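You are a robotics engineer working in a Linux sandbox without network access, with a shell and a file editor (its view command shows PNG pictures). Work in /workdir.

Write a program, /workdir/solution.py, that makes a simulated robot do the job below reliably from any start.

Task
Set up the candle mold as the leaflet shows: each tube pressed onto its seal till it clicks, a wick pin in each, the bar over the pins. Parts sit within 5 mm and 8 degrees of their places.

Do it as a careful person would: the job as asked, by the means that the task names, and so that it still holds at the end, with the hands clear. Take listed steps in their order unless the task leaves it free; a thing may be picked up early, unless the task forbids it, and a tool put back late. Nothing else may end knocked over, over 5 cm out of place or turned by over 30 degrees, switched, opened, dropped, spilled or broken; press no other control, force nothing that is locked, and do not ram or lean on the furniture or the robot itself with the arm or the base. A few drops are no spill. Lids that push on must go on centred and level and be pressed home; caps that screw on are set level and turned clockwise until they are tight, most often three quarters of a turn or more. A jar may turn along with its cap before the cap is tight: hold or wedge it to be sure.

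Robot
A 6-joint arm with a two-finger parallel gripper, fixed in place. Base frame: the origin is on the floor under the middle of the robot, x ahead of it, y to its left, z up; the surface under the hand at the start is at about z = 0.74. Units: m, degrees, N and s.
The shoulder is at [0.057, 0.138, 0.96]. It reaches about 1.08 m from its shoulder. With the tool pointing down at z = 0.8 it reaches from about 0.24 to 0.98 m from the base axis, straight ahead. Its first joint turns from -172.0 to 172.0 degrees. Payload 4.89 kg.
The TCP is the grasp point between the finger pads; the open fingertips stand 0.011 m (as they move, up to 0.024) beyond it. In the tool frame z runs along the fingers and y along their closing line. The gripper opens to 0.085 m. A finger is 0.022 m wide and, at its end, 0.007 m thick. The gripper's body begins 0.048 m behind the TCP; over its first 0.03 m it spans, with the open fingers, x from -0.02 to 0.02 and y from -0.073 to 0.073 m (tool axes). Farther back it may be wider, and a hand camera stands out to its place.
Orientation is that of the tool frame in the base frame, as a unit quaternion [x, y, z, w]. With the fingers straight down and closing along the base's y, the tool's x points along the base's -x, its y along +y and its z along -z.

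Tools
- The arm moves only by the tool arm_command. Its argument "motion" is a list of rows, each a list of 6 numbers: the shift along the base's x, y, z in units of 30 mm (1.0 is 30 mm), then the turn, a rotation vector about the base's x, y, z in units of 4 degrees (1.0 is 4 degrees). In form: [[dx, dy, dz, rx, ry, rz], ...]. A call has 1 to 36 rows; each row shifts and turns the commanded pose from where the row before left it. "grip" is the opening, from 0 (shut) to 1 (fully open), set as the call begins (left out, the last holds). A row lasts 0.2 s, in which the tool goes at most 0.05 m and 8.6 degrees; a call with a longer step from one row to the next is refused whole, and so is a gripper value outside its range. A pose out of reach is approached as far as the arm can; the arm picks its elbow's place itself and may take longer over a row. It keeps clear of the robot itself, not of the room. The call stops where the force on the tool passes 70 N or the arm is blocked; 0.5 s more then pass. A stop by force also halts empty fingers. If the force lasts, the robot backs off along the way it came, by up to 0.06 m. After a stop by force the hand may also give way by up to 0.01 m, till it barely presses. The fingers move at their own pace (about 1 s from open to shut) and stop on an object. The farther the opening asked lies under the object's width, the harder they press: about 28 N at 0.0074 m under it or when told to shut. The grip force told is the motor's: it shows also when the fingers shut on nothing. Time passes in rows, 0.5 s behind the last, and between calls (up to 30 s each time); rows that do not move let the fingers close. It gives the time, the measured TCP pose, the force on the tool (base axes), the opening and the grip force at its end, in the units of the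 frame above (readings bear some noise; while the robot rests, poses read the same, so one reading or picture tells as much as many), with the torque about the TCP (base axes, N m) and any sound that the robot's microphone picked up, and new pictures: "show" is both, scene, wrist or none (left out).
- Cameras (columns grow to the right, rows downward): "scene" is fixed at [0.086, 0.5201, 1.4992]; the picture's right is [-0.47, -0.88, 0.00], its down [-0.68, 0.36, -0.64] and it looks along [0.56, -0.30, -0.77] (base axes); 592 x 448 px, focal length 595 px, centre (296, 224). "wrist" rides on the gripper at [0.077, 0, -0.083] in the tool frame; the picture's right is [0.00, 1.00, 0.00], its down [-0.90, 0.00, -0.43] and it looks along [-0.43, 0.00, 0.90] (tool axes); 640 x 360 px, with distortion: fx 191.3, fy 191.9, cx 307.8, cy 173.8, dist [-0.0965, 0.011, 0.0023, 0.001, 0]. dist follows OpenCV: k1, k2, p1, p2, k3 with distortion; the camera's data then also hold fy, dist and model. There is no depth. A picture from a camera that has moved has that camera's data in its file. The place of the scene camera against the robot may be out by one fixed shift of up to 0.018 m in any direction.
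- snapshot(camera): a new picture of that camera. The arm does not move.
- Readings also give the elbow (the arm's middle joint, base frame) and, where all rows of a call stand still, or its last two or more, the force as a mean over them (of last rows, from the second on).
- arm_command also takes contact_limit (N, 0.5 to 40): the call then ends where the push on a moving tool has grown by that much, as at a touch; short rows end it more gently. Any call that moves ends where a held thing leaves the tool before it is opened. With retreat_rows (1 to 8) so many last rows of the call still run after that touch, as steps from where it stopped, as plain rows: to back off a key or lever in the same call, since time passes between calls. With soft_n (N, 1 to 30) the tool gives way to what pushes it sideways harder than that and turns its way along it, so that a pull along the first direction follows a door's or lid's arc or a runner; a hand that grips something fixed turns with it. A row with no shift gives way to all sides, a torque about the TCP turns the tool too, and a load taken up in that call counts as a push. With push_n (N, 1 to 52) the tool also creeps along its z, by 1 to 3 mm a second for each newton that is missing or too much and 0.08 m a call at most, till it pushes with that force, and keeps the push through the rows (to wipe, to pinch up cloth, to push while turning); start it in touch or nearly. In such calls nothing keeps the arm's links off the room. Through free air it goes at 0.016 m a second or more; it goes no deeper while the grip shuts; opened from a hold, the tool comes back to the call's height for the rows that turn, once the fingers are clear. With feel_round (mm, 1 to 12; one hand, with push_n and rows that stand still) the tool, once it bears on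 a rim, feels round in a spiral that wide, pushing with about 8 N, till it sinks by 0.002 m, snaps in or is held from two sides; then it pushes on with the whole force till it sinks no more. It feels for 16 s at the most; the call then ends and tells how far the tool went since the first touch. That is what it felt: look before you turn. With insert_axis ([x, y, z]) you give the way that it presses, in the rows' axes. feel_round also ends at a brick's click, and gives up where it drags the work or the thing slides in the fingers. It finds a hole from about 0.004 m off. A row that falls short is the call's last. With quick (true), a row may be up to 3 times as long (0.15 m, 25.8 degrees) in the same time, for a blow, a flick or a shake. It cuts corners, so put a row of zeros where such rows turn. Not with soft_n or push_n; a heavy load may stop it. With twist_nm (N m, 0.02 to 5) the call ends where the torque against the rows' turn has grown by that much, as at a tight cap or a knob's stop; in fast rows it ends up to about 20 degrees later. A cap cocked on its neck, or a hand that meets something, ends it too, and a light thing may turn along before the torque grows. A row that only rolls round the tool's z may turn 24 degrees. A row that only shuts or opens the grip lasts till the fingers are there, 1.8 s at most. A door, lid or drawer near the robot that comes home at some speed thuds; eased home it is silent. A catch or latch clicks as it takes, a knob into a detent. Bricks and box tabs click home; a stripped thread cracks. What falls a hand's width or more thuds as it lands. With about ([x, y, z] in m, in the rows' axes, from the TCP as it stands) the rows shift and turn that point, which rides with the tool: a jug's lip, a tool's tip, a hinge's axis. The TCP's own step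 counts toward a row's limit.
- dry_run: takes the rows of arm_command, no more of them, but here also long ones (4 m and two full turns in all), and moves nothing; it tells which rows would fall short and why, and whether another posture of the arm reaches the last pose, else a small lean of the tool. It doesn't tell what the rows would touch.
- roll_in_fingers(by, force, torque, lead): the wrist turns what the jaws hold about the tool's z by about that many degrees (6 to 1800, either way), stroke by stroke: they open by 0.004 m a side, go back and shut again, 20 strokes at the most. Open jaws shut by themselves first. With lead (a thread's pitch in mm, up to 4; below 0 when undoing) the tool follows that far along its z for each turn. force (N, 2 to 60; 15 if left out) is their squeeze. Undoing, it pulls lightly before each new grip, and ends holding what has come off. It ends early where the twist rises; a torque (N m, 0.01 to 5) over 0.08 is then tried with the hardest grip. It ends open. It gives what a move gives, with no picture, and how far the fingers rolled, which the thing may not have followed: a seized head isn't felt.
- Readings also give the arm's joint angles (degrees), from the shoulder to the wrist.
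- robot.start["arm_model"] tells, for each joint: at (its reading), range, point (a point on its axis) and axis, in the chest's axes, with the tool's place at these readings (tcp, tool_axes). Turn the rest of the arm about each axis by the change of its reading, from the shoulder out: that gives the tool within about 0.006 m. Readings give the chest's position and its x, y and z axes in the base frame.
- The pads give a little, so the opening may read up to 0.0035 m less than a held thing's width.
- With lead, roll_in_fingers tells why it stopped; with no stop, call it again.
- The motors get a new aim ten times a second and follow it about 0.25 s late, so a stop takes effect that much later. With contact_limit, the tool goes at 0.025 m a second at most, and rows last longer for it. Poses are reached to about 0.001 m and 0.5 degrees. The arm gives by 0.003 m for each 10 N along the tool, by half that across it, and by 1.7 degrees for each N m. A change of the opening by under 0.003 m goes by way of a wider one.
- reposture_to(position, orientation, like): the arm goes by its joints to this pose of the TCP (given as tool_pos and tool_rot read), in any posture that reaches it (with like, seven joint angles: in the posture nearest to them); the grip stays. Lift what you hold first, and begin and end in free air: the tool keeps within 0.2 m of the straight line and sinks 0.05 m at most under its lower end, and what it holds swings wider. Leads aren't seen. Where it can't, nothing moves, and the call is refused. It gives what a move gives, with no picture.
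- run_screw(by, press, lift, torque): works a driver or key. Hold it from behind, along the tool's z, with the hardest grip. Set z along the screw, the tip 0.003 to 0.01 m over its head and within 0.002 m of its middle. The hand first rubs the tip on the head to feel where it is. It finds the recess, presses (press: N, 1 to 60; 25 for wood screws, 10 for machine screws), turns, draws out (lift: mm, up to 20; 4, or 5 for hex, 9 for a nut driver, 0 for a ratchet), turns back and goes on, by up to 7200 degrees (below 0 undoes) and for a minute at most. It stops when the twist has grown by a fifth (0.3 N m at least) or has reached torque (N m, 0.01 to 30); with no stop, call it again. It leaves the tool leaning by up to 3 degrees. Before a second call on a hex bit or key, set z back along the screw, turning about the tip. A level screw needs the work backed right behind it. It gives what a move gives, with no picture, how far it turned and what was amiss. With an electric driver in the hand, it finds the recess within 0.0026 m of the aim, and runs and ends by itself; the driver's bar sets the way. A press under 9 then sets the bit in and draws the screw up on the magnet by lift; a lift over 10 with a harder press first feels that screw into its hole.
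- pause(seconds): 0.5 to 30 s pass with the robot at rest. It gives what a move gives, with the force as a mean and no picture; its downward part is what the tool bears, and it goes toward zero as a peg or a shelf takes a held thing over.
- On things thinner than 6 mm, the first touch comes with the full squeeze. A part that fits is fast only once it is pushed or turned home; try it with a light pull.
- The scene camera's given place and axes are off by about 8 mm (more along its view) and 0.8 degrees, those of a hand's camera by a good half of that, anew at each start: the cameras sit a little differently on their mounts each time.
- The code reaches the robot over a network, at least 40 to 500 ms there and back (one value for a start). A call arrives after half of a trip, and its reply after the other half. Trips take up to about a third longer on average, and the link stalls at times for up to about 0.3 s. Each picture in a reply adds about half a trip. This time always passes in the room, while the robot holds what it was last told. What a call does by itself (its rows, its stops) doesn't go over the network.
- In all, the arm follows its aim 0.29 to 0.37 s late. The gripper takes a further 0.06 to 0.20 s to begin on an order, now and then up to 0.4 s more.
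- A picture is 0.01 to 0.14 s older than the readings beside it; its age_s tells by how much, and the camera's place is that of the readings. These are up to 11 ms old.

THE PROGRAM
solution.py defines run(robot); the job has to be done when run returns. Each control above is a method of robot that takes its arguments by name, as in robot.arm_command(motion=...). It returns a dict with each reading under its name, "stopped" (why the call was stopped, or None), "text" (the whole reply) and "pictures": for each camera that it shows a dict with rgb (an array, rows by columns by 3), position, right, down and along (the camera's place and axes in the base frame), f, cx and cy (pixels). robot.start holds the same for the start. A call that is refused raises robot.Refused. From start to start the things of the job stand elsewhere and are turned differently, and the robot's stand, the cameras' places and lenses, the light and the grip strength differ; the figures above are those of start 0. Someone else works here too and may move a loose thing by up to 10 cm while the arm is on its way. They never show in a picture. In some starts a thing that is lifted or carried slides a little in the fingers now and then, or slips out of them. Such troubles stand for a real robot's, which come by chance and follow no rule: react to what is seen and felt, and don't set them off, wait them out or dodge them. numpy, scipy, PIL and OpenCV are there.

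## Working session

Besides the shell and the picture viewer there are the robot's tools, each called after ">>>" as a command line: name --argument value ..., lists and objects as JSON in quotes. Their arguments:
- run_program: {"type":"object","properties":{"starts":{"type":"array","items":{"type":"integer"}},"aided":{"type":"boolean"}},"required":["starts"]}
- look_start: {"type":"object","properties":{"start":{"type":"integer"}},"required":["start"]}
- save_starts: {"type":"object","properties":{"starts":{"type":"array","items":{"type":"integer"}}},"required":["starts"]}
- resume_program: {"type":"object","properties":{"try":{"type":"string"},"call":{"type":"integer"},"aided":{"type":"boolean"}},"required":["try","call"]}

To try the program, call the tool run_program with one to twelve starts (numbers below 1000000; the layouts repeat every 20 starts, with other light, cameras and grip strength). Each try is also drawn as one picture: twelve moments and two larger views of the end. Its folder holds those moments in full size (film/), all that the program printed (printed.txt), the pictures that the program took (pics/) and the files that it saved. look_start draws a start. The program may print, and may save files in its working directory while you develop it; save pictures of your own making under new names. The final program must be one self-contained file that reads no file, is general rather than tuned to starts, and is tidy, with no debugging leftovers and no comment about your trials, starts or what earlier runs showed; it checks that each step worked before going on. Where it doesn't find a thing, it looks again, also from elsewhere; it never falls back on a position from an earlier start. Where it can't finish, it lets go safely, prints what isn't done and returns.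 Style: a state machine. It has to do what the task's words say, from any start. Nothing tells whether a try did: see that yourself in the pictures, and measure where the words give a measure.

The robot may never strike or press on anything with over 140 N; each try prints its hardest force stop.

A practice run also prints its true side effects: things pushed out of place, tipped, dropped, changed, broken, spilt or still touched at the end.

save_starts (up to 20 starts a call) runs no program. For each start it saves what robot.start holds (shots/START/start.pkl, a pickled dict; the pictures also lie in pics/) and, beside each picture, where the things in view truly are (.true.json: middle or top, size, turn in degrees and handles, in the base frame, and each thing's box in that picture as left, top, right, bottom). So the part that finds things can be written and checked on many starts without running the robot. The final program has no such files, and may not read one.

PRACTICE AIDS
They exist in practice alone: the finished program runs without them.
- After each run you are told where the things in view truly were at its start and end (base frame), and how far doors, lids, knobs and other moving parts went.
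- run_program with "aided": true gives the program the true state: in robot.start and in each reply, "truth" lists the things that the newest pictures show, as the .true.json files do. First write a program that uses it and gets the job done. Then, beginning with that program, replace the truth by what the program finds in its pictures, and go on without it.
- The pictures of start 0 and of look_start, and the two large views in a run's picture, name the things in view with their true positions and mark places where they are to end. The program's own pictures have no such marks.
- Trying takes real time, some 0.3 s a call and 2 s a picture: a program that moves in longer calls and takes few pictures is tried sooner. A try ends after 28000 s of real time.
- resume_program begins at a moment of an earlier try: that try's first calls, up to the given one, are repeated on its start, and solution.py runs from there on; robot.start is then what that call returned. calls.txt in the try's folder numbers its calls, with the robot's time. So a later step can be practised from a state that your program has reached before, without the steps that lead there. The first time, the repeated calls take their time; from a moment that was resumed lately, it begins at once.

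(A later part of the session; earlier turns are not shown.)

```bash
cd /workdir; cat src/a_core.py src/d_space.py src/e_arm.py
```

```text
"""Sets up the candle mold: a tube on each seal, a wick pin in each tube, the bar over the pins.

The hand camera is first calibrated on the mold's base. Each part is then found by fitting its
outline to the pictures, gripped where a model of the hand has room, measured again in the
fingers, set in its place by touch, and checked in a new picture.
Units are metres, degrees and newtons; poses are 4 x 4 matrices in the robot's base frame.
"""
import collections
import enum
import itertools
import re
from dataclasses import dataclass, replace

import cv2
import numpy as np
from scipy.ndimage import gaussian_filter1d, map_coordinates, maximum_filter, uniform_filter
from scipy.spatial.transform import Rotation

# The kit. A part's frame lies in the middle of its underside, with z up.
TABLE_Z = 0.74
PLATE = (0.234, 0.079, 0.012)
LABEL = (0.071, 0.010, -0.033)
SEAL_PITCH, SEAL_WIDTH, SEAL_HEIGHT = 0.075, 0.035, 0.008
SHAPES = ("round", "square", "six-sided")
SIDES = {"round": 32, "square": 4, "six-sided": 6}
TUBE_WIDTH, TUBE_HEIGHT = 0.040, 0.075
MOUTH_WIDTH, RIM_WIDTH = 0.0376, 0.0393
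FLANGE_WIDTH, FLANGE_OUTSIDE, FLANGE_HEIGHT = 0.0417, 0.044, 0.004
PIN_HEIGHT, FOOT_WIDTH, FOOT_HEIGHT, ROD_WIDTH = 0.104, 0.033, 0.002, 0.004
BAR = (0.210, 0.024, 0.014)
HOLE_WIDTH = 0.007
LEAFLET = (0.420, 0.193, 0.265)
LEAFLET_LEAN = 0.140

UP = np.array([0.0, 0.0, 1.0])
TOOL_DOWN = np.diag([-1.0, 1.0, -1.0])
FULL_OPENING = 0.085
CAMERA_IN_TOOL = np.array([0.077, 0.0, -0.083])


# ---------------------------------------------------------------- poses

def turn(vector):
    """The rotation matrix of a rotation vector in degrees."""
    return Rotation.from_rotvec(vector, degrees=True).as_matrix()


def turn_between(start, end):
    return Rotation.from_matrix(end[:3, :3] @ start[:3, :3].T).as_rotvec(degrees=True)


def make_pose(position, rotation=np.eye(3)):
    pose = np.eye(4)
    pose[:3, :3], pose[:3, 3] = rotation, position
    return pose


def upright(position, yaw=0.0):
    return make_pose(position, turn(UP * yaw))


def tool_pose(position, yaw, pitch=0.0):
    """Fingers down; a positive pitch swings the camera's side of the hand up."""
    return make_pose(position, turn(UP * yaw) @ TOOL_DOWN @ turn([0, pitch, 0]))


def shifted(pose, shift):
    return make_pose(pose[:3, 3] + shift, pose[:3, :3])


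def at_height(pose, z):
    return shifted(pose, UP * (z - pose[2, 3]))


def apply(pose, points):
    return np.asarray(points) @ pose[:3, :3].T + pose[:3, 3]


def inverse(pose):
    return make_pose(-pose[:3, :3].T @ pose[:3, 3], pose[:3, :3].T)


def yaw_of(pose):
    return np.degrees(np.arctan2(pose[1, 0], pose[0, 0]))


def tilt_of(pose):
    return np.degrees(np.arccos(np.clip(pose[2, 2], -1, 1)))


def wrap(angle, period=360.0):
    return (angle + period / 2) % period - period / 2


def apart(a, b):
    """The level distance between two poses."""
    return np.linalg.norm(a[:2, 3] - b[:2, 3])


def unit(vectors):
    return vectors / np.maximum(np.linalg.norm(vectors, axis=-1, keepdims=True), 1e-12)


def polygon(sides, width, z):
    """The corners of a regular polygon with flats facing along y, this wide across them."""
    angles = np.pi / 2 + (np.arange(sides) + 0.5) * 2 * np.pi / sides
    radius = width / 2 / np.cos(np.pi / sides)
    return np.c_[radius * np.cos(angles), radius * np.sin(angles), np.full(sides, z)]


def rectangle(length, width, z):
    return np.array([[1, 1, 0], [-1, 1, 0], [-1, -1, 0], [1, -1, 0]]) * [length / 2, width / 2, 0] + UP * z


# ---------------------------------------------------------------- the hand and the arm

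def way_out(tool):
    """The most upward direction in which the open fingers slide off what stands between them."""
    return unit(UP - tool[2, 1] * tool[:3, 1])


def finger_reach(opening):
    """How far the fingertips stand beyond the TCP."""
    return np.sqrt(0.0575 ** 2 - (opening / 2 - 0.0057) ** 2) - 0.033


def hand_spheres(opening, with_body=True):
    """Spheres (x, y, z, radius) in the tool frame that fill the gripper at this opening."""
    half, tip = opening / 2, finger_reach(opening)
    knuckle = 0.8 * (1 - opening / FULL_OPENING) - 0.13
    inner, outer = (half + 0.0075, tip - 0.0445), (half + 0.0255, tip - 0.051)
    crank = (0.0306 + 0.0318 * np.cos(knuckle), -0.0835 + 0.0318 * np.sin(knuckle))
    links = [((half + 0.0037, tip - 0.0037), (half + 0.0037, tip - 0.036), 0.0037, 0.011),
             ((half + 0.0090, tip - 0.0220), inner, 0.005, 0.011),
             ((half + 0.0090, tip - 0.0360), outer, 0.006, 0.0135),
             (outer, crank, 0.007, 0.0135),
             (crank, (0.0306, -0.0835), 0.008, 0.0135),
             (inner, (0.0132, -0.0775), 0.006, 0.0195)]
    spheres = []
    for start, end, radius, width in links:
        count = int(np.linalg.norm(np.subtract(end, start)) / (1.2 * radius)) + 2
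        for (y, z), x, side in itertools.product(np.linspace(start, end, count), (-1, 0, 1), (-1, 1)):
            spheres.append((x * (width - radius), side * y, z, radius))
    spheres += [(x, y, -0.078, 0.014) for x in (-0.014, 0, 0.014) for y in (-0.024, -0.008, 0.008, 0.024)]
    if with_body:
        spheres += [(0, 0, z, 0.042) for z in np.arange(-0.105, -0.29, -0.025)]
        boxes = ((0.050, -0.120), (0.072, -0.100), (0.090, -0.095), (0.086, -0.114), (-0.042, -0.100), (-0.042, -0.120))
        spheres += [(x, y, z, 0.018) for x, z in boxes for y in (-0.009, 0.009)]
    return np.array(spheres)


class Kinematics:
    """The arm's elbow-up posture for tool poses: whether it exists, and where the links lie."""
    UPPER_ARM, FOREARM, SIDE, WRIST, HAND = 0.425, 0.392, 0.134, 0.100, 0.242

    def __init__(self, start):
        self.shoulder = np.add(start["chest position"], start["arm_model"]["point"][0])

    def solve(self, poses):
        """For each pose: whether it is reached, the first and last joint's angle, the links' spheres."""
        poses = np.asarray(poses).reshape(-1, 4, 4)
        tool_x, tool_z = poses[:, :3, 0], poses[:, :3, 2]
        centre = poses[:, :3, 3] - self.HAND * tool_z
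        offset = centre - self.shoulder
        radius = np.hypot(offset[:, 0], offset[:, 1])
        swing = np.arctan2(offset[:, 1], offset[:, 0]) - np.arcsin(np.minimum(self.SIDE / radius, 1))
        side = np.c_[-np.sin(swing), np.cos(swing), 0 * swing]
        forward = unit(np.cross(tool_z, side))
        wrist = centre - self.WRIST * forward - self.SIDE * side
        span = np.linalg.norm(wrist - self.shoulder, axis=1, keepdims=True)
        along = unit(wrist - self.shoulder)
        foot = (span ** 2 + self.UPPER_ARM ** 2 - self.FOREARM ** 2) / (2 * span)
        rise = np.sqrt(np.maximum(self.UPPER_ARM ** 2 - foot ** 2, 0))
        elbow = self.shoulder + foot * along + rise * np.cross(along, side)
        roll = np.degrees(np.arctan2((np.cross(-forward, tool_x) * tool_z).sum(1), -(forward * tool_x).sum(1)))
        reached = ((span[:, 0] < self.UPPER_ARM + self.FOREARM - 0.012) & (span[:, 0] > 0.2) & (radius > 0.27)
                   & (np.abs(roll) < 165) & (np.abs((tool_z * side).sum(1)) < 0.85))
        links = [(centre + 0.015 * forward, centre - (self.WRIST + 0.02) * forward, 0.045, 5),
                 (wrist + self.SIDE * side, wrist - 0.015 * side, 0.043, 5),
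                 (wrist, elbow, 0.047, 10),
                 (elbow + 0.138 * side, (elbow + self.shoulder) / 2 + 0.138 * side, 0.062, 5)]
        spheres = [np.c_[a + t * (b - a), np.full(len(a), r)] for a, b, r, n in links for t in np.linspace(0, 1, n)]
        return reached, np.degrees(swing), roll, np.stack(spheres, 1)


# ---------------------------------------------------------------- pictures

class View:
    """One picture with its camera, colour-balanced on the table."""
    TABLE_COLOUR = np.array([160.0, 190.0, 150.0], np.float32)

    def __init__(self, picture, correction=np.zeros(6), tool=None, opening=FULL_OPENING):
        axes = np.array([picture["right"], picture["down"], picture["along"]]).T
        self.given = make_pose(picture["position"], Rotation.from_matrix(axes).as_matrix())
        self.focal = np.array([picture["f"], picture.get("fy", picture["f"])])
        self.centre = np.array([picture["cx"], picture["cy"]]) - 0.5
        self.distortion = np.array(picture.get("dist", np.zeros(5)), float)
        self.tool, self.opening = tool, opening
        rgb = picture["rgb"].astype(np.float32)
        green = rgb[..., 1] > 1.05 * np.maximum(rgb[..., 0], rgb[..., 2]) + 3
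        if green.mean() > 0.03:
            rgb *= self.TABLE_COLOUR / np.percentile(rgb[green], 60, axis=0).astype(np.float32)
        self.rgb = rgb
        self.correct(correction)

    def correct(self, correction):
        """Applies a correction of the camera's place: a shift and a turn in its own axes."""
        self.pose = self.given @ make_pose(correction[:3], turn(correction[3:]))
        self.eye = self.pose[:3, 3]
        self.clear = np.zeros(self.rgb.shape[:2], np.uint8)
        self.clear[3:-3, 3:-3] = 1
        if self.tool is not None:
            spheres = hand_spheres(self.opening, with_body=False)
            centres = apply(self.tool, spheres[:, :3])
            for pixel, radius in zip(self.project(centres), spheres[:, 3] * self.scale(centres)):
                cv2.circle(self.clear, np.round(pixel).astype(int), int(radius + 2), 0, -1)

    def project(self, points):
        local = (np.asarray(points) - self.eye) @ self.pose[:3, :3]
        depth = np.maximum(local[..., 2], 1e-3)
        x, y = local[..., 0] / depth, local[..., 1] / depth
        k1, k2, p1, p2, k3 = self.distortion
        r2 = np.minimum(x * x + y * y, 9.0)
        gain = 1 + r2 * (k1 + r2 * (k2 + r2 * k3))
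        pixels = np.stack([x * gain + 2 * p1 * x * y + p2 * (r2 + 2 * x * x),
                           y * gain + p1 * (r2 + 2 * y * y) + 2 * p2 * x * y], -1)
        return np.where((r2 < 9.0)[..., None], pixels * self.focal + self.centre, -1e3)

    def scale(self, points):
        """Pixels a metre at these points."""
        return self.focal[0] / np.maximum((np.asarray(points) - self.eye) @ self.pose[:3, 2], 0.02)

    def on_plane(self, pixels, z):
        """Where the pixels' rays meet a level plane; not a number where they miss it."""
        matrix = np.array([[self.focal[0], 0, self.centre[0]], [0, self.focal[1], self.centre[1]], [0, 0, 1]])
        flat = cv2.undistortPointsIter(np.array(pixels, float).reshape(-1, 1, 2), matrix, self.distortion,
                                       None, None, (cv2.TERM_CRITERIA_COUNT, 30, 0)).reshape(-1, 2)
        rays = np.c_[flat, np.ones(len(flat))] @ self.pose[:3, :3].T
        return self.eye + rays * ((z - self.eye[2]) / np.where(rays[:, 2] < -0.05, rays[:, 2], np.nan))[:, None]

    def shows(self, pixels):
        """Which pixels lie in the picture and are not hidden by the fingers."""
        height, width = self.clear.shape
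        index = np.round(pixels).astype(int)
        return self.clear[np.clip(index[..., 1], 0, height - 1), np.clip(index[..., 0], 0, width - 1)] > 0

    def colours(self, pixels):
        return np.stack([map_coordinates(self.rgb[..., c], [pixels[..., 1], pixels[..., 0]], order=1, mode="nearest")
                         for c in range(3)], -1)


def is_red(rgb):
    return (rgb[..., 0] > 1.55 * rgb[..., 1]) & (rgb[..., 0] > 1.6 * rgb[..., 2]) & (rgb[..., 0] > 70)


def is_blue(rgb):
    return (rgb[..., 2] > 1.08 * rgb[..., 0]) & (rgb[..., 2] > 0.92 * rgb[..., 1])


def is_table(rgb):
    return (rgb[..., 1] > 1.08 * rgb[..., 0]) & (rgb[..., 1] > 1.13 * rgb[..., 2]) & (rgb[..., 1] > 70)


def find_base(view):
    """The base's rough pose, from three red seals in a row on a blue plate on the table, or None."""
    top = TABLE_Z + PLATE[2] + SEAL_HEIGHT / 2
    count, _, stats, pixels = cv2.connectedComponentsWithStats(is_red(view.rgb).astype(np.uint8))
    spots = [(point, area) for point, area in zip(view.on_plane(pixels, top), stats[:, cv2.CC_STAT_AREA])
             if area > 25 and 0.25 < area / (SEAL_WIDTH * view.scale(point)) ** 2 < 1.8]
    plate = np.array([[x, y, PLATE[2]] for x in (-0.105, -0.0375, 0.0375, 0.105) for y in (-0.02, 0, 0.02)])
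    around = np.array([[x, y, 0] for x in np.linspace(-0.12, 0.12, 9) for y in (-0.065, 0.06)])
    label = np.array([[x, LABEL[2] + y, PLATE[2]] for x in np.linspace(-0.03, 0.03, 9) for y in (-0.003, 0, 0.003)])
    best, best_score = None, 1.0
    for (a, _), (b, _), (c, _) in itertools.permutations(spots, 3):
        if abs(np.linalg.norm(c - a) / (2 * SEAL_PITCH) - 1) > 0.12 or np.linalg.norm((a + c) / 2 - b) > 0.007:
            continue
        pose = at_height(upright((a + b + c) / 3, np.degrees(np.arctan2(c[1] - a[1], c[0] - a[0]))), TABLE_Z)
        on_plate, on_table, on_label = (view.colours(view.project(apply(pose, p))) for p in (plate, around, label))
        score = is_blue(on_plate).mean() + is_table(on_table).mean() + on_label[:, 0].mean() / 500
        if is_blue(on_plate).mean() > 0.5 and is_table(on_table).mean() > 0.4 and score > best_score:
            best, best_score = pose, score
    return best


# ---------------------------------------------------------------- room for the hand

class Prism:
    """An obstacle: a convex loop of corners, counter-clockwise in its frame, drawn up to a height."""

    def __init__(self, pose, corners, height):
        self.to_local = inverse(pose)
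        self.low, self.high = corners[0, 2], corners[0, 2] + height
        sides = np.roll(corners, -1, 0) - corners
        self.normals = unit(sides[:, 1::-1] * [1, -1])
        self.offsets = (self.normals * corners[:, :2]).sum(1)
        self.corners = apply(pose, np.vstack([corners, corners + UP * height]))

    def distance(self, points):
        local = apply(self.to_local, points)
        across = (local[:, :2] @ self.normals.T - self.offsets).max(1)
        along = np.maximum(self.low - local[:, 2], local[:, 2] - self.high)
        return np.hypot(np.maximum(across, 0), np.maximum(along, 0)) + np.minimum(np.maximum(across, along), 0)


def slab(top):
    """Everything below a height."""
    return Prism(np.eye(4), rectangle(6, 6, 0), top)


def leaflet_prism(pose, left, right):
    """The leaflet's wedge, drawn out between two places along its lower edge."""
    _, depth, height = LEAFLET
    profile = np.array([[-0.005, 0, 0], [depth, 0, 0], [depth, height + 0.004, 0], [LEAFLET_LEAN - 0.005, height + 0.004, 0]])
    return Prism(pose @ make_pose([left, 0, 0], np.roll(np.eye(3), 1, 0)), profile, right - left)


def prisms_of(part):
    return [Prism(part.pose, corners, height) for corners, height in part.kind.loops]


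def spheres_of(kind, hold):
    """Spheres in the tool frame that fill a held part."""
    cell = 0.009
    centres = []
    for corners, height in kind.loops:
        ring = trace(corners * max(1 - cell / np.linalg.norm(corners[:, 1], np.inf) / 2, 0.1), cell).points
        centres += [ring + UP * z for z in np.linspace(cell / 2, max(height - cell / 2, cell / 2), int(height / 0.015) + 1)]
        centres.append(ring / 2 + UP * cell / 2)
    centres = apply(hold, np.vstack(centres))
    return np.c_[centres, np.full(len(centres), 0.6 * cell)]


def glide(start, end, spin=None, stride=0.03, swivel=6.0):
    """The poses of a straight move that eases in and out. spin: its whole turn about the vertical."""
    spin = wrap(yaw_of(end) - yaw_of(start)) if spin is None else spin
    shift, lean = end[:3, 3] - start[:3, 3], turn_between(start, upright(np.zeros(3), -spin) @ end)
    length = max(np.linalg.norm(shift) / stride, (abs(spin) + np.linalg.norm(lean)) / swivel)
    count = int(length) + 3 if length > 0.3 else 1
    speeds = np.minimum(np.minimum(np.arange(count) + 1, count - np.arange(count)), 3)
    return [make_pose(start[:3, 3] + t * shift, turn(UP * spin * t) @ turn(lean * t) @ start[:3, :3])
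            for t in np.cumsum(speeds) / speeds.sum()]


def level_ways(start, end, hubs):
    """Ways as lists of poses: straight, or up, across, perhaps by way of a hub, and down."""
    yield [start, end]
    for z in np.arange(max(start[2, 3], end[2, 3]), 1.2, 0.015):
        first, last = at_height(start, z), at_height(end, z)
        yield [start, first, last, end]
        for over in (np.r_[hub[:2], z] for hub in hubs):
            yield [start, first, make_pose(over, start[:3, :3]), make_pose(over, end[:3, :3]), last, end]


def slanting_ways(start, end, count=150):
    """Ways for the edge of the arm's reach: a short lift at each end, and a random pose between them."""
    random = np.random.default_rng(0)
    for _ in range(count):
        near = (start, end)[random.integers(2)]
        between = shifted(near, random.uniform((-0.2, -0.2, 0), (0.2, 0.2, 0.25)))
        first, last = (shifted(pose, UP * random.uniform(0, 0.1)) for pose in (start, end))
        yield [start, first, between, last, end]


class Space:
    """Tells how much room the arm and the hand, with what it carries, have among obstacles."""
    AMPLE = 0.03

    def __init__(self, kinematics, obstacles, opening, load=np.zeros((0, 4))):
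        self.kinematics, self.obstacles = kinematics, obstacles
        self.spheres = np.vstack([hand_spheres(opening), load])

    def room(self, poses):
        """The least gap at each tool pose, up to AMPLE; -1 where the pose is out of reach."""
        poses = np.asarray(poses).reshape(-1, 4, 4)
        reached, _, _, links = self.kinematics.solve(poses)
        centres = self.spheres[:, :3] @ poses[:, :3, :3].transpose(0, 2, 1) + poses[:, None, :3, 3]
        centres = np.concatenate([centres, links[..., :3]], 1)
        radii = np.broadcast_to(np.r_[self.spheres[:, 3], links[0, :, 3]], centres.shape[:2])
        gaps = np.full(radii.shape, self.AMPLE)
        lows, highs = (centres + sign * (radii[..., None] + self.AMPLE) for sign in (-1, 1))
        for obstacle in self.obstacles:
            near = ((lows < obstacle.corners.max(0)) & (highs > obstacle.corners.min(0))).all(-1)
            gaps[near] = np.minimum(gaps[near], obstacle.distance(centres[near]) - radii[near])
        return np.where(reached, gaps.min(1), -1)

    def lowest(self, poses):
        """The height of the hand's lowest point at a tool pose, or at each of several."""
        return (poses[..., 2, :3] @ self.spheres[:, :3].T - self.spheres[:, 3]).min(-1) + poses[..., 2, 3]

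    def spin(self, start, end):
        """The turn about the vertical between two poses that keeps the last joint within its range."""
        _, swing, roll, _ = self.kinematics.solve([start, end])
        by_joints = np.diff(swing - roll)[0]
        return by_joints + wrap(yaw_of(end) - yaw_of(start) - by_joints)

    def passes(self, start, end, margin):
        """Whether a straight move keeps the margin. Going up or down it may be as tight as at its lower end."""
        room = self.room([start, *glide(start, end, self.spin(start, end), stride=0.012, swivel=5)])
        if apart(start, end) < 0.004 and np.linalg.norm(turn_between(start, end)) < 3:
            margin = min(margin, room[0 if start[2, 3] < end[2, 3] else -1] - 0.003)
        return room.min() >= max(margin, -0.5)

    def route(self, start, end, hubs=(), stride=0.03):
        """The poses of a short way with room to spare, or None."""
        ways = [way for family in (level_ways(start, end, hubs), slanting_ways(start, end))
                for way in sorted(family, key=lambda way: np.linalg.norm(np.diff(way, axis=0)[:, :3, 3], axis=1).sum())]
        for margin, way in itertools.product((0.016, 0.009, 0.004), ways):
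            legs = [(a, b) for a, b in zip(way, way[1:]) if not np.allclose(a, b)]
            if all(self.passes(a, b, margin) for a, b in sorted(legs, key=lambda leg: -apart(*leg))):
                return [pose for a, b in legs for pose in glide(a, b, self.spin(a, b), stride)] + [end]
        return None


# ---------------------------------------------------------------- the robot

class Arm:
    """Sends the tool through lists of poses and keeps the newest readings."""
    ROWS = 36

    def __init__(self, robot):
        self.robot, self.reply = robot, robot.start
        self.aim = self.pose
        self.correction = np.zeros(6)
        self.sounds = []

    @property
    def pose(self):
        return make_pose(self.reply["tool_pos"], Rotation.from_quat(self.reply["tool_rot"]).as_matrix())

    @property
    def opening(self):
        return float(np.clip(self.reply["grip_width"], 0, FULL_OPENING))

    def follow(self, poses, **options):
        """Goes through the poses, one a row, and tells whether it got to the last unhindered."""
        for first in range(0, len(poses), self.ROWS):
            chunk = poses[first:first + self.ROWS]
            rows = [np.r_[(b[:3, 3] - a[:3, 3]) / 0.03, turn_between(a, b) / 4].tolist()
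                    for a, b in zip([self.aim, *chunk], chunk)]
            self.reply = self.robot.arm_command(motion=rows, **options)
            self.sounds.append(str(self.reply.get("heard") or ""))
            self.aim = self.pose if self.reply["stopped"] else chunk[-1]
            if self.reply["stopped"]:
                return False
        return True

    def shift(self, shift, stride=0.012, **options):
        return self.follow(glide(self.aim, shifted(self.aim, shift), stride=stride), **options)

    def settle(self, goal, tolerance=0.0006):
        """Takes out what the tool is off a pose nearby. The joints stick a little, so it goes by part of the error."""
        shift, lean = goal[:3, 3] - self.aim[:3, 3], turn_between(self.aim, goal)
        if (np.linalg.norm(shift) > 0.0003 or np.linalg.norm(lean) > 0.2) and not self.creep(goal):
            return False
        for _ in range(6):
            shift, lean = goal[:3, 3] - self.pose[:3, 3], turn_between(self.pose, goal)
            if np.linalg.norm(shift * [1, 1, 0.4]) < tolerance and np.linalg.norm(lean) < 0.5:
                break
            if not self.follow(glide(self.aim, make_pose(self.aim[:3, 3] + 0.6 * shift, turn(lean / 2) @ self.aim[:3, :3]))):
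                return False
        self.aim = goal
        return True

    def creep(self, goal, force=5):
        """Goes slowly toward a pose, and tells whether it got there without a touch."""
        return self.follow(glide(self.aim, goal, stride=0.005, swivel=3), contact_limit=force)

    def grip(self, opening):
        self.follow([self.aim], grip=opening / FULL_OPENING)

    def look(self):
        """A new picture of the hand camera, with the arm at rest."""
        self.follow([self.aim], show="wrist")
        return View(self.reply["pictures"]["wrist"], self.correction, self.pose, self.opening)
```

```bash
cd /workdir; cat src/f_job.py
```

```text
# ---------------------------------------------------------------- the job

WORK_AREA, FALL_AREA = (0.46, 0.34), (0.39, 0.36)
FINGER_PLAY = 0.018
SLIDE_ALLOWANCE = 0.02
TRIES = 8
SEARCH_ROUNDS = 5


class State(enum.Enum):
    FIND_BASE = enum.auto()
    CALIBRATE = enum.auto()
    CHOOSE = enum.auto()
    SEARCH = enum.auto()
    APPROACH = enum.auto()
    GRIP = enum.auto()
    CARRY = enum.auto()
    SEAT = enum.auto()
    PUT_DOWN = enum.auto()
    RELEASE = enum.auto()
    RECOVER = enum.auto()
    INSPECT = enum.auto()
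    GIVE_UP = enum.auto()
    END = enum.auto()


@dataclass(eq=False)
class Step(Part):
    """A part in the place where it is to go. lead_in: how far above that it is clear of what it goes on or in.

    stage: 0 for tubes, 1 for pins, 2 for the bar, None for a rest on the table.
    """
    words: str = ""
    stage: int = None
    lead_in: float = 0.0
    done: bool = False
    tries: int = 0


def grip_over(point, depth, width, yaw, pitch):
    """The tool pose whose fingertips reach this deep past a point when shut to this width."""
    fingers = tool_pose(np.zeros(3), yaw, pitch)[:3, :3]
    return make_pose(point - fingers[:, 2] * (finger_reach(width) - depth), fingers)


def grips_for(part):
    """Tool poses in a part's frame that grip it, each with a cost: from its top, or if it lies, from its side."""
    kind = part.kind
    for pitch in (0, 12, -12, 24, -24, 36, -36):
        if kind is not WICK_BAR:
            yield abs(pitch) / 24, tool_pose(UP * (kind.height - (0.005 if kind is PIN else 0.010)), 0, pitch)
        elif pitch > -30:
            height = 0.003 + 0.011 * abs(np.sin(np.radians(pitch)))
            for along in (0, 0.04, -0.04, 0.085, -0.085):
                yield abs(pitch) / 12 + abs(along) / 0.04, grip_over([along, 0, height], 0, kind.width, 0, pitch)
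    if part.fallen and kind is not WICK_BAR:
        depths = (0.008, 0.004, 0.002) if kind is PIN else (0.012, 0.008, 0.004)
        yaws = (0, 30) if kind.period == 60 else (0,)
        for pitch, share, depth, yaw in itertools.product((45, 57, 70, 90, 115, -45, -70, -90, -115), (0.35, 0.55, 0.78),
                                                          depths, yaws):
            cost = 2 + abs(pitch - 57) / 30 + 3 * abs(share - 0.45) + depths.index(depth) + yaw / 30
            yield cost, grip_over(UP * share * kind.height, depth, kind.width, yaw, pitch)


def crowding(room):
    return np.where(room > 0.002, (np.maximum(0.022 - room, 0) / 0.006) ** 2, np.inf)


class Job:
    """The state machine. Each state is a method that returns the next state."""

    def __init__(self, robot):
        self.robot, self.arm, self.kinematics = robot, Arm(robot), Kinematics(robot.start)
        self.base, self.views = None, []
        self.fixed, self.hubs = [slab(TABLE_Z + LEAFLET[2])], []
        self.steps, self.loose = [], []
        self.step = self.part = self.hold = self.goal = self.last_seen = None
        self.carrying = False
        self.searches = self.setbacks = 0

    def run(self):
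        state = State.FIND_BASE
        while state is not State.END:
            try:
                state = getattr(self, state.name.lower())()
            except self.robot.Refused as refusal:
                self.setbacks += 1
                print(f"The robot refused a call: {refusal}")
                state = State.END if state is State.GIVE_UP else State.RECOVER if self.steps else State.GIVE_UP

    # ------------------------------------------------------------ moving and looking

    def obstacles(self, without=()):
        parts = self.loose + [step for step in self.steps if step.done]
        return self.fixed + [prism for part in parts if part not in without for prism in prisms_of(part)]

    def airspace(self):
        """The room for the empty, open hand above all parts, wherever they may have been moved or have fallen."""
        perched = [Prism(self.base, rectangle(*PLATE[:2], 0), PLATE[2] + TUBE_HEIGHT + PIN_HEIGHT)] if self.missing() else []
        return Space(self.kinematics, self.obstacles() + perched + [slab(TABLE_Z + PIN_HEIGHT)], FULL_OPENING)

    def fly(self, goal):
        way = self.airspace().route(self.arm.aim, goal, self.hubs)
        return way is not None and self.arm.follow(way, grip=1.0)

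    def backed_off(self, tool, space, room):
        """The nearest pose on the way out from a tool pose that has this much room, else the roomiest."""
        poses = [shifted(tool, way_out(tool) * length) for length in np.arange(0, 0.25, 0.004)]
        return poses[np.minimum(space.room(poses), room).argmax()]

    def above(self, tool, height, opening):
        """The nearest pose on the way out from a tool pose with the whole hand above a height."""
        return self.backed_off(tool, Space(self.kinematics, [slab(height)], opening), 0)

    def look_at(self, point, height, yaw, pitch=0.0):
        """A picture of a point from about this height above it, as a list that is empty where there is no way."""
        rotation = tool_pose(np.zeros(3), yaw, pitch)[:3, :3]
        sight = rotation @ [-0.2, 0, 1]
        best = point + sight * height / sight[2] - rotation @ CAMERA_IN_TOOL
        shifts = np.arange(-0.24, 0.25, 0.04)
        offers = sorted(itertools.product(shifts, shifts, (0, 0.03, 0.06, 0.12), (0, -25, 25)),
                        key=lambda offer: np.linalg.norm(np.multiply(offer, (1, 1, 2, 0.002))))
        space = self.airspace()
        poses = (tool_pose(best + offer[:3], yaw + offer[3], pitch) for offer in offers)
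        for pose in itertools.islice((pose for pose in poses if space.room(pose)[0] > 0.025), 3):
            if self.fly(pose):
                return [self.arm.look()]
        return []

    def bearing(self, point):
        """The tool's yaw over a point that leaves the last joint in the middle of its range."""
        return self.kinematics.solve(tool_pose(point, 0))[1][0]

    def look_round(self, point, sides=((-125, 0), (-75, 20), (-25, -20), (25, 20), (75, -20), (125, 0))):
        """Close pictures of a point from several sides, each given as the tool's turn and pitch."""
        return [view for about, pitch in sides for view in self.look_at(point, 0.25, self.bearing(point) + about, pitch)]

    def overview(self, places, height, about=0.0):
        """Pictures of places in the base's frame, with their long side along the base."""
        yaw = self.bearing(self.base[:3, 3])
        yaw += wrap(yaw_of(self.base) + 90 - yaw, 180) + about
        return [view for x, y in places for view in self.look_at(apply(self.base, [x, y, 0]), height, yaw)]

    # ------------------------------------------------------------ what is where

    def mark_leaflet(self, slack):
        """Takes the leaflet, the base, and the leaflet's row outside the work area as the fixed obstacles."""
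        leaflet = find_leaflet(self.views, self.base)
        if leaflet is None:
            leaflet, slack = self.base @ upright([0, 0.12, 0]), 0.1
        half, row = LEAFLET[0] / 2 + slack, self.base @ upright([0, 0.15, 0])
        self.fixed = [leaflet_prism(leaflet, -half, half), leaflet_prism(row, -1, -0.48), leaflet_prism(row, 0.48, 1),
                      Prism(self.base, rectangle(PLATE[0] + 0.04, PLATE[1], 0), PLATE[2]),
                      Prism(self.base, rectangle(2 * SEAL_PITCH + SEAL_WIDTH, SEAL_WIDTH, PLATE[2]), SEAL_HEIGHT)]
        self.hubs = [apply(self.base, [x, -0.12, 0]) for x in (0, -0.15, 0.15)]

    def may_stand(self, pose):
        """Whether a loose part can stand here: off the base and the leaflet."""
        return all(prism.distance(apply(pose, [UP * 0.005]))[0] > 0.004 for prism in self.fixed)

    def due(self):
        """The steps of the first stage that is not finished."""
        waiting = [step for step in self.steps if not step.done]
        return [step for step in waiting if step.stage == waiting[0].stage]

    def missing(self):
        """The kinds of which more are needed than are known to lie about."""
        needed = collections.Counter(step.kind for step in self.steps if not step.done)
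        return list(needed - collections.Counter(part.kind for part in self.loose))

    def forget(self, parts):
        self.loose = [part for part in self.loose if part not in parts]

    def notice(self, views, centre, extent):
        """Finds the standing parts around a centre and brings the list of loose parts up to date. Gives those seen."""
        kinds = {step.kind: None for step in self.steps if not step.done}
        frame = make_pose([*centre[:2], self.base[2, 3]], self.base[:3, :3])
        seen = find_standing(kinds, views, frame, extent, self.may_stand)
        self.forget([old for old in self.loose for part in seen if apart(old.pose, part.pose) < 0.02
                     and old.kind is not part.kind and old.kind in TUBES and part.kind in TUBES])
        unseen = list(self.loose)
        for part in sorted(seen, key=lambda part: min([apart(part.pose, old.pose) for old in self.loose], default=0)):
            alike = [old for old in unseen if old.kind is part.kind]
            old = min(alike, key=lambda old: apart(old.pose, part.pose), default=None)
            wanted = part.kind in self.missing()
            if old is not None and (not wanted or apart(old.pose, part.pose) < 0.03):
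                old.pose, old.fallen = part.pose, False
                unseen.remove(old)
            elif wanted:
                self.loose.append(part)
        return [part for part in self.loose if part not in unseen]

    def is_in_place(self, step, views):
        """Whether the pictures show the step's part within 3 mm and 4 degrees of its place."""
        outline = pin_top_outline if step.kind is PIN else step.kind.outline
        match = fit(outline, step.pose, views, (0.002, 0.002, 0, 0, 0, 4 if step.kind.period else 0), (4, 2.5, 1.5))
        return (match.seen[0] > 0.3 and match.found[0] > 0.5 and apart(match.pose, step.pose) < 0.003
                and np.linalg.norm(turn_between(match.pose, step.pose)) < 4)

    def notice_fallen(self):
        """Finds a missing part in any pose, measures it from close by, and tells whether there was one."""
        part = find_fallen(self.missing(), self.views, self.base, FALL_AREA, self.obstacles())
        views = [] if part is None else self.look_round(part.middle)
        match = fit_fallen(part.kind, part.pose, views) if len(views) > 2 else None
        if match is None or not is_sure_fallen(match):
            return False
        self.loose.append(replace(part, pose=match.pose))
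        return True

    def rests_for(self, part):
        """A bare place on the table near a part, well away from all else: to stand on, and to lie on as it does now."""
        obstacles = self.obstacles([part])
        rim = trace(part.kind.loops[0][0], 0.01).points

        def cost(pose):
            gap = min(prism.distance(apply(pose, rim + UP * 0.012)).min() for prism in obstacles)
            pixels = [(view, view.project(apply(pose, rim * 1.3))) for view in self.views]
            bare = np.concatenate([is_table(view.colours(p))[view.shows(p)] for view, p in pixels] + [[False]]).mean()
            return apart(pose, part.pose) + 8 * max(0.1 - gap, 0) + 2 * (1 - bare)
        places = itertools.product(np.arange(-0.24, 0.25, 0.04), np.arange(-0.3, -0.09, 0.04))
        standing = min((self.base @ upright([x, y, 0]) for x, y in places), key=cost)
        underside = np.r_[part.middle[:2], min(prism.corners[:, 2].min() for prism in prisms_of(part))]
        lying = shifted(part.pose, standing[:3, 3] - underside)
        return [Step(part.kind, pose, words=f"the {part.kind.name} on the table") for pose in (standing, lying)]

    # ------------------------------------------------------------ planning

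    def best_turn(self, pose, period, grip, space, rise):
        """Of the tool poses that grip a part at this pose alike, the cost and pose of the roomiest to come down to."""
        tools = np.array([pose @ upright(np.zeros(3), angle) @ grip for angle in np.arange(0, 360, period or 15)])
        tools = tools[(space.lowest(tools) > self.base[2, 3] + 0.0015) & (tools[:, 2, 2] < -0.25)]
        if not len(tools):
            return np.inf, pose @ grip
        room = np.min([space.room([shifted(tool, way_out(tool) * length) for tool in tools])
                       for length in np.arange(0, rise + 0.02, 0.02)], 0)
        roll, roll_now = self.kinematics.solve(tools)[2], self.kinematics.solve(self.arm.aim)[2]
        costs = crowding(room) + np.abs(roll - roll_now) / 400
        return costs.min(), tools[costs.argmin()]

    def pick_turn(self, part, grip):
        space = Space(self.kinematics, self.obstacles([part]), part.kind.width + FINGER_PLAY)
        rise = self.base[2, 3] + PIN_HEIGHT + 0.035 - (part.pose @ grip)[2, 3]
        return self.best_turn(part.pose, part.kind.period, grip, space, max(rise, 0.02))

    def place_turn(self, part, step, grip):
        tubes = [other for other in self.steps if other.stage == 0 and step.stage in (1, 2)]
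        space = Space(self.kinematics, self.obstacles([part, *tubes]), part.kind.width + FINGER_PLAY)
        any_turn = step.stage is None and part.kind is not WICK_BAR
        return self.best_turn(step.pose, 0 if any_turn else part.kind.period, grip, space, step.lead_in + 0.02)

    def plan(self, part, step):
        """The cost and the tool pose of the best grip for taking a part to a step's place."""
        best = np.inf, None
        for cost, grip in sorted(grips_for(part), key=lambda offer: offer[0]):
            if cost < best[0]:
                at_part, tool = self.pick_turn(part, grip)
                if cost + at_part < best[0]:
                    best = min(best, (cost + at_part + self.place_turn(part, step, grip)[0], tool), key=lambda b: b[0])
        return best

    def take_up(self, offers):
        """Of pairs of a part and a step, takes up the easiest, and tells whether any can be done."""
        costs = [(self.plan(part, step)[0] + step.tries, part, step) for part, step in offers]
        cost, part, step = min(costs, key=lambda offer: offer[0], default=(np.inf, None, None))
        if cost < np.inf:
            self.part, self.step = part, step
            step.tries += 1
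        return cost < np.inf

    def clear_away(self, parts):
        """Takes up the first of these parts that can be moved to a rest, and tells whether there is one."""
        moving = any(self.take_up([(part, rest)]) for part in parts for rest in self.rests_for(part))
        self.setbacks += moving
        return moving

    # ------------------------------------------------------------ the part in the hand

    def still_there(self):
        """Measures the standing part anew, and tells whether it is where it was. One picture is too little if it lies."""
        if self.part.fallen:
            return True
        match = fit_standing(self.part.kind, self.part.pose, [self.arm.look()])
        sure = is_sure(self.part.kind, match) and apart(match.pose, self.part.pose) < 0.005
        self.part.pose = match.pose if sure else self.part.pose
        return sure

    def holding(self):
        width, opening = self.part.kind.width, self.arm.opening
        return self.carrying and 0.5 * width < opening < 1.2 * width + 0.001

    def measure_hold(self):
        """Looks where the part sits in the fingers, and tells whether that could be seen."""
        hold = fit_held(self.part.kind, self.hold, self.arm.look()) if self.holding() else None
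        self.hold = self.hold if hold is None else hold
        return hold is not None and self.holding()

    def bring_over(self, step):
        """Takes the part to a little above a step's place, by a way that has room for it even if it slides."""
        cost, tool = self.place_turn(self.part, step, inverse(self.hold))
        self.goal = tool @ self.hold
        obstacles = self.obstacles([self.part]) + [slab(self.base[2, 3])]
        sagged = inverse(self.arm.aim) @ shifted(self.arm.aim @ self.hold, -UP * SLIDE_ALLOWANCE)
        for holds in ([self.hold, sagged], [self.hold]) if cost < np.inf else ():
            load = np.vstack([spheres_of(self.part.kind, hold) for hold in holds])
            space = Space(self.kinematics, obstacles, self.part.kind.width, load)
            way = space.route(self.arm.aim, shifted(tool, UP * (step.lead_in + 0.03)), self.hubs, 0.025)
            if way is not None:
                return self.arm.follow(way) and self.holding()
        return False

    def line_up(self, height, offset=np.zeros(3)):
        """Sets the held part this high above its goal."""
        return self.arm.settle(shifted(self.goal, UP * height + offset) @ inverse(self.hold))

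    def height_left(self):
        return (self.arm.pose @ self.hold)[2, 3] - self.goal[2, 3]

    def lower(self, height, force):
        """Lowers the part toward this height above its goal, and tells whether it met something on the way."""
        return not self.arm.creep(shifted(self.arm.aim, UP * (height - self.height_left())), force)

    def clicked(self):
        """Whether a seal has clicked since the part was gripped, and has not popped loose again."""
        return re.findall("snap|click|pop", " ".join(self.arm.sounds))[-1:] in (["snap"], ["click"])

    def press_on(self):
        """Presses a tube down till it clicks."""
        for force in (12, 28):
            if not self.clicked() and self.holding():
                self.lower(-0.012, force)
        return self.clicked()

    def slide_home(self, offset):
        """Lowers a pin into its tube, or the bar onto the pins, till it rests. It may have slid in the fingers."""
        for height in (self.step.lead_in - 0.012, 0.005):
            if self.lower(height, 2.5):
                break
            self.line_up(height, offset)
        else:
            self.lower(-0.012, 2.5)
        return self.height_left() < self.step.lead_in - 0.024

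    # ------------------------------------------------------------ states

    def find_base(self):
        """Gets the base into the hand camera's picture, from above everything on the table."""
        hint = find_base(View(self.robot.start["pictures"]["scene"]))
        self.arm.shift(UP * max(TABLE_Z + LEAFLET[2] + 0.045 - self.arm.pose[2, 3], 0))
        points = [] if hint is None else [hint[:3, 3]]
        points += [turn(UP * angle) @ [0.65, 0, TABLE_Z] for angle in (0, 30, 60, 90, -30, -60, -90)]
        for point in points:
            for view in self.look_at(point, 0.40, self.bearing(point)):
                self.base = find_base(view)
                if self.base is not None:
                    self.views = [view]
                    return State.CALIBRATE
        return self.fail("the mold's base was not found")

    def calibrate(self):
        """Fits the base and the hand camera's true place to pictures from all round, then finds the parts in them."""
        self.views += self.overview([(-0.2, -0.03), (0.2, -0.03)], 0.40)
        self.mark_leaflet(0.06)
        self.views += self.look_round(self.base[:3, 3])
        match = fit(base_outline, self.base, self.views, (0.02, 0.02, 0.01, 0, 0, 5), (14, 10, 6, 4, 2, 1.5, 1.5),
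                    camera_freedom=(0.006, 0.006, 0.006, 0.5, 0.5, 0.5))
        if match.found[:3].min() < 0.8 or len(self.views) < 6:
            self.setbacks += 1
            return State.FIND_BASE if self.setbacks < 3 else self.fail("the base's pictures do not agree")
        self.base, self.arm.correction, self.last_seen = match.pose, match.correction, match.pose[:3, 3]
        self.mark_leaflet(0.004)
        seals = [self.base @ upright(seal_offset(shape) + UP * PLATE[2]) for shape in SHAPES]
        for tube, seal in zip(TUBES, seals):
            self.steps.append(Step(tube, seal, words=f"the {tube.name} on its seal", stage=0, lead_in=SEAL_HEIGHT))
        for tube, seal in zip(TUBES, seals):
            self.steps.append(Step(PIN, shifted(seal, UP * SEAL_HEIGHT), words=f"a wick pin in the {tube.name}",
                                   stage=1, lead_in=TUBE_HEIGHT - SEAL_HEIGHT))
        self.steps.append(Step(WICK_BAR, shifted(seals[1], UP * TUBE_HEIGHT), words="the bar over the pins",
                               stage=2, lead_in=SEAL_HEIGHT + PIN_HEIGHT - TUBE_HEIGHT))
        self.notice(self.views, self.base[:3, 3], WORK_AREA)
        return State.CHOOSE

    def choose(self):
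        """Takes up the due step whose part is easiest to get at; else moves a fallen or hindering part to a rest."""
        due = self.due()
        if not due:
            return State.INSPECT
        if self.setbacks > 4 * TRIES or all(step.tries >= TRIES for step in due):
            return self.fail("too many tries have failed")
        if self.missing() and self.searches < SEARCH_ROUNDS:
            return State.SEARCH
        needed = [part for part in self.loose if part.kind in [step.kind for step in due]]
        direct = [(part, step) for step in (due[:1] if due[0].kind is PIN else due) if step.tries < TRIES
                  for part in needed if part.kind is step.kind and not part.fallen]
        gaps = {part: min([apart(part.pose, other.pose) for other in needed], default=1) for part in self.loose}
        hindering = sorted((part for part in self.loose if gaps[part] < 0.13 and not part.fallen), key=gaps.get)
        if self.clear_away(part for part in self.loose if part.fallen) or self.take_up(direct) or self.clear_away(hindering):
            return State.APPROACH
        if self.searches >= 2 * SEARCH_ROUNDS:
            return self.fail("no part for the next step was found that the hand can take")
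        return State.SEARCH

    def search(self):
        """Looks for the parts again, each time from elsewhere: standing, in their places already, or fallen."""
        rounds = (lambda: self.overview([(-0.2, -0.03), (0, -0.03), (0.2, -0.03)], 0.33),
                  lambda: self.look_round(self.last_seen),
                  lambda: self.overview([(0.25, 0.08), (0.2, -0.18), (-0.2, -0.18), (-0.25, 0.08)], 0.28, 180),
                  lambda: self.overview([(-0.3, 0), (-0.1, 0.06), (0.1, 0.06), (0.3, 0), (0, -0.22)], 0.26, 90),
                  lambda: self.look_round(self.base[:3, 3]))
        number = self.searches % SEARCH_ROUNDS
        self.searches += 1
        views = rounds[number]()
        self.views = self.views + views if number else views
        if views:
            self.notice(views, self.base[:3, 3], WORK_AREA)
        for step in self.due() if number and views else ():
            if step.kind in self.missing() and (step.stage or step is self.step and self.clicked()):
                step.done = self.is_in_place(step, views)
        while number and self.missing() and self.notice_fallen():
            continue
        return State.CHOOSE

    def approach(self):
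        """Comes over the part and makes sure that it and its neighbours still stand where they were seen."""
        confirmed = False
        for _ in range(5):
            tool = self.plan(self.part, self.step)[1]
            if tool is None:
                break
            hover = self.backed_off(tool, self.airspace(), 0.022)
            if confirmed and apart(hover, self.arm.aim) < 0.008 and np.linalg.norm(turn_between(hover, self.arm.aim)) < 8:
                self.hold = inverse(tool) @ self.part.pose
                return State.GRIP
            if not self.fly(hover):
                return State.RECOVER
            self.last_seen = self.part.pose[:3, 3]
            confirmed = self.part.fallen or self.part in self.notice([self.arm.look()], self.last_seen, (0.2, 0.2))
            if not confirmed:
                self.forget([self.part])
                self.searches = 0
                break
        return State.CHOOSE

    def grip(self):
        """Comes down round the part, looking at it on the way, shuts the fingers and lifts it a little."""
        arm, part, grip = self.arm, self.part, inverse(self.hold)
        opening = part.kind.width + FINGER_PLAY
        arm.grip(opening)
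        over = self.above(part.pose @ grip, max(prism.corners[:, 2].max() for prism in prisms_of(part)) + 0.01, opening)
        if not (arm.follow(glide(arm.aim, over, stride=0.015)) and arm.settle(over, 0.001)):
            return State.RECOVER
        if not all(self.still_there() and move(part.pose @ grip) for move in (arm.creep, arm.settle)):
            return State.RECOVER
        arm.grip(0)
        arm.sounds.clear()
        self.carrying, self.searches = True, 0
        if not self.holding():
            return State.RECOVER
        self.still_there()
        self.hold = inverse(arm.pose) @ part.pose
        if not (arm.shift(UP * 0.012, stride=0.006) and self.holding()):
            return State.RECOVER
        return State.PUT_DOWN if self.step.stage is None else State.CARRY

    def carry(self):
        """Looks how the part sits in the fingers and takes it over its place."""
        return State.SEAT if self.measure_hold() and self.bring_over(self.step) else State.RECOVER

    def seat(self):
        """Lines the part up by sight and sets it in by touch; where it lands too high, lifts it and tries beside."""
        lead_in = self.step.lead_in
        for attempt in range(6):
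            offset = turn(UP * 90 * attempt) @ self.base[:3, 0] * (0.0015 if attempt > 1 else 0)
            for height in (lead_in + 0.016, lead_in + 0.005):
                if not self.measure_hold() or tilt_of(self.arm.pose @ self.hold) > 15:
                    return State.RECOVER
                self.line_up(height, offset)
            seated = self.press_on() if self.step.stage == 0 else self.slide_home(offset)
            if not self.holding():
                break
            if seated:
                return State.RELEASE
            self.arm.shift(UP * (lead_in + 0.025 - self.height_left()))
        return State.RECOVER

    def put_down(self):
        """Sets the part on a bare place of the table; with no way there, lowers it where it is till it rests."""
        self.part.pose = self.arm.pose @ self.hold
        rests = [self.step] if self.step.stage is None else []
        for self.step in rests + self.rests_for(self.part):
            if not self.holding() or self.bring_over(self.step):
                break
        if self.holding():
            self.arm.creep(at_height(self.arm.aim, self.base[2, 3]), 2.5)
        return State.RELEASE if self.holding() else State.RECOVER

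    def release(self):
        """Lets go, rises, and checks in a picture that the part is in its place."""
        self.let_go()
        if self.step.stage is not None:
            self.step.done = self.is_in_place(self.step, [self.arm.look()])
        return State.CHOOSE

    def let_go(self):
        """Opens the fingers a little, rises, and no longer counts on where the part is."""
        if self.carrying:
            self.arm.grip(min(max(self.part.kind.width, self.arm.opening) + FINGER_PLAY, FULL_OPENING))
        self.carrying, self.searches = False, 0
        self.last_seen = np.r_[self.arm.pose[:2, 3], self.base[2, 3]]
        top = self.above(self.arm.aim, self.base[2, 3] + PLATE[2] + SEAL_HEIGHT + PIN_HEIGHT + 0.018, self.arm.opening)
        self.arm.follow(glide(self.arm.aim, top, stride=0.015))
        self.forget([self.part])

    def recover(self):
        """After a miss or a loss: sets down what the hand still holds, and has everything looked for anew."""
        self.setbacks += 1
        if self.part is not None and self.holding():
            return State.PUT_DOWN if self.setbacks <= 5 * TRIES else self.fail("the part cannot be set down")
        if self.part is not None:
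            self.let_go()
        self.loose = []
        return State.CHOOSE

    def inspect(self):
        """Checks the finished mold from two sides, and leaves the hand well above it."""
        middle = self.steps[-1].pose[:3, 3]
        views = self.look_round(middle, ((-40, 0), (40, 0)))
        for step in self.steps:
            if step.stage > 0 and views and not any(self.is_in_place(step, [view]) for view in views):
                step.done = False
        if self.steps[-1].done:
            return self.fail("the last pictures do not show every pin") if self.due() else State.END
        self.setbacks += 1
        return State.CHOOSE

    def fail(self, reason):
        print(f"Stopped: {reason}.")
        return State.GIVE_UP

    def give_up(self):
        """Tells what is not done and leaves the hand empty and clear."""
        print("Not done:", "; ".join(step.words for step in self.steps if not step.done) or "the whole job")
        if self.part is not None and self.holding():
            self.arm.creep(at_height(self.arm.aim, self.base[2, 3]), 2.5)
            self.let_go()
        return State.END


def run(robot):
    Job(robot).run()
```

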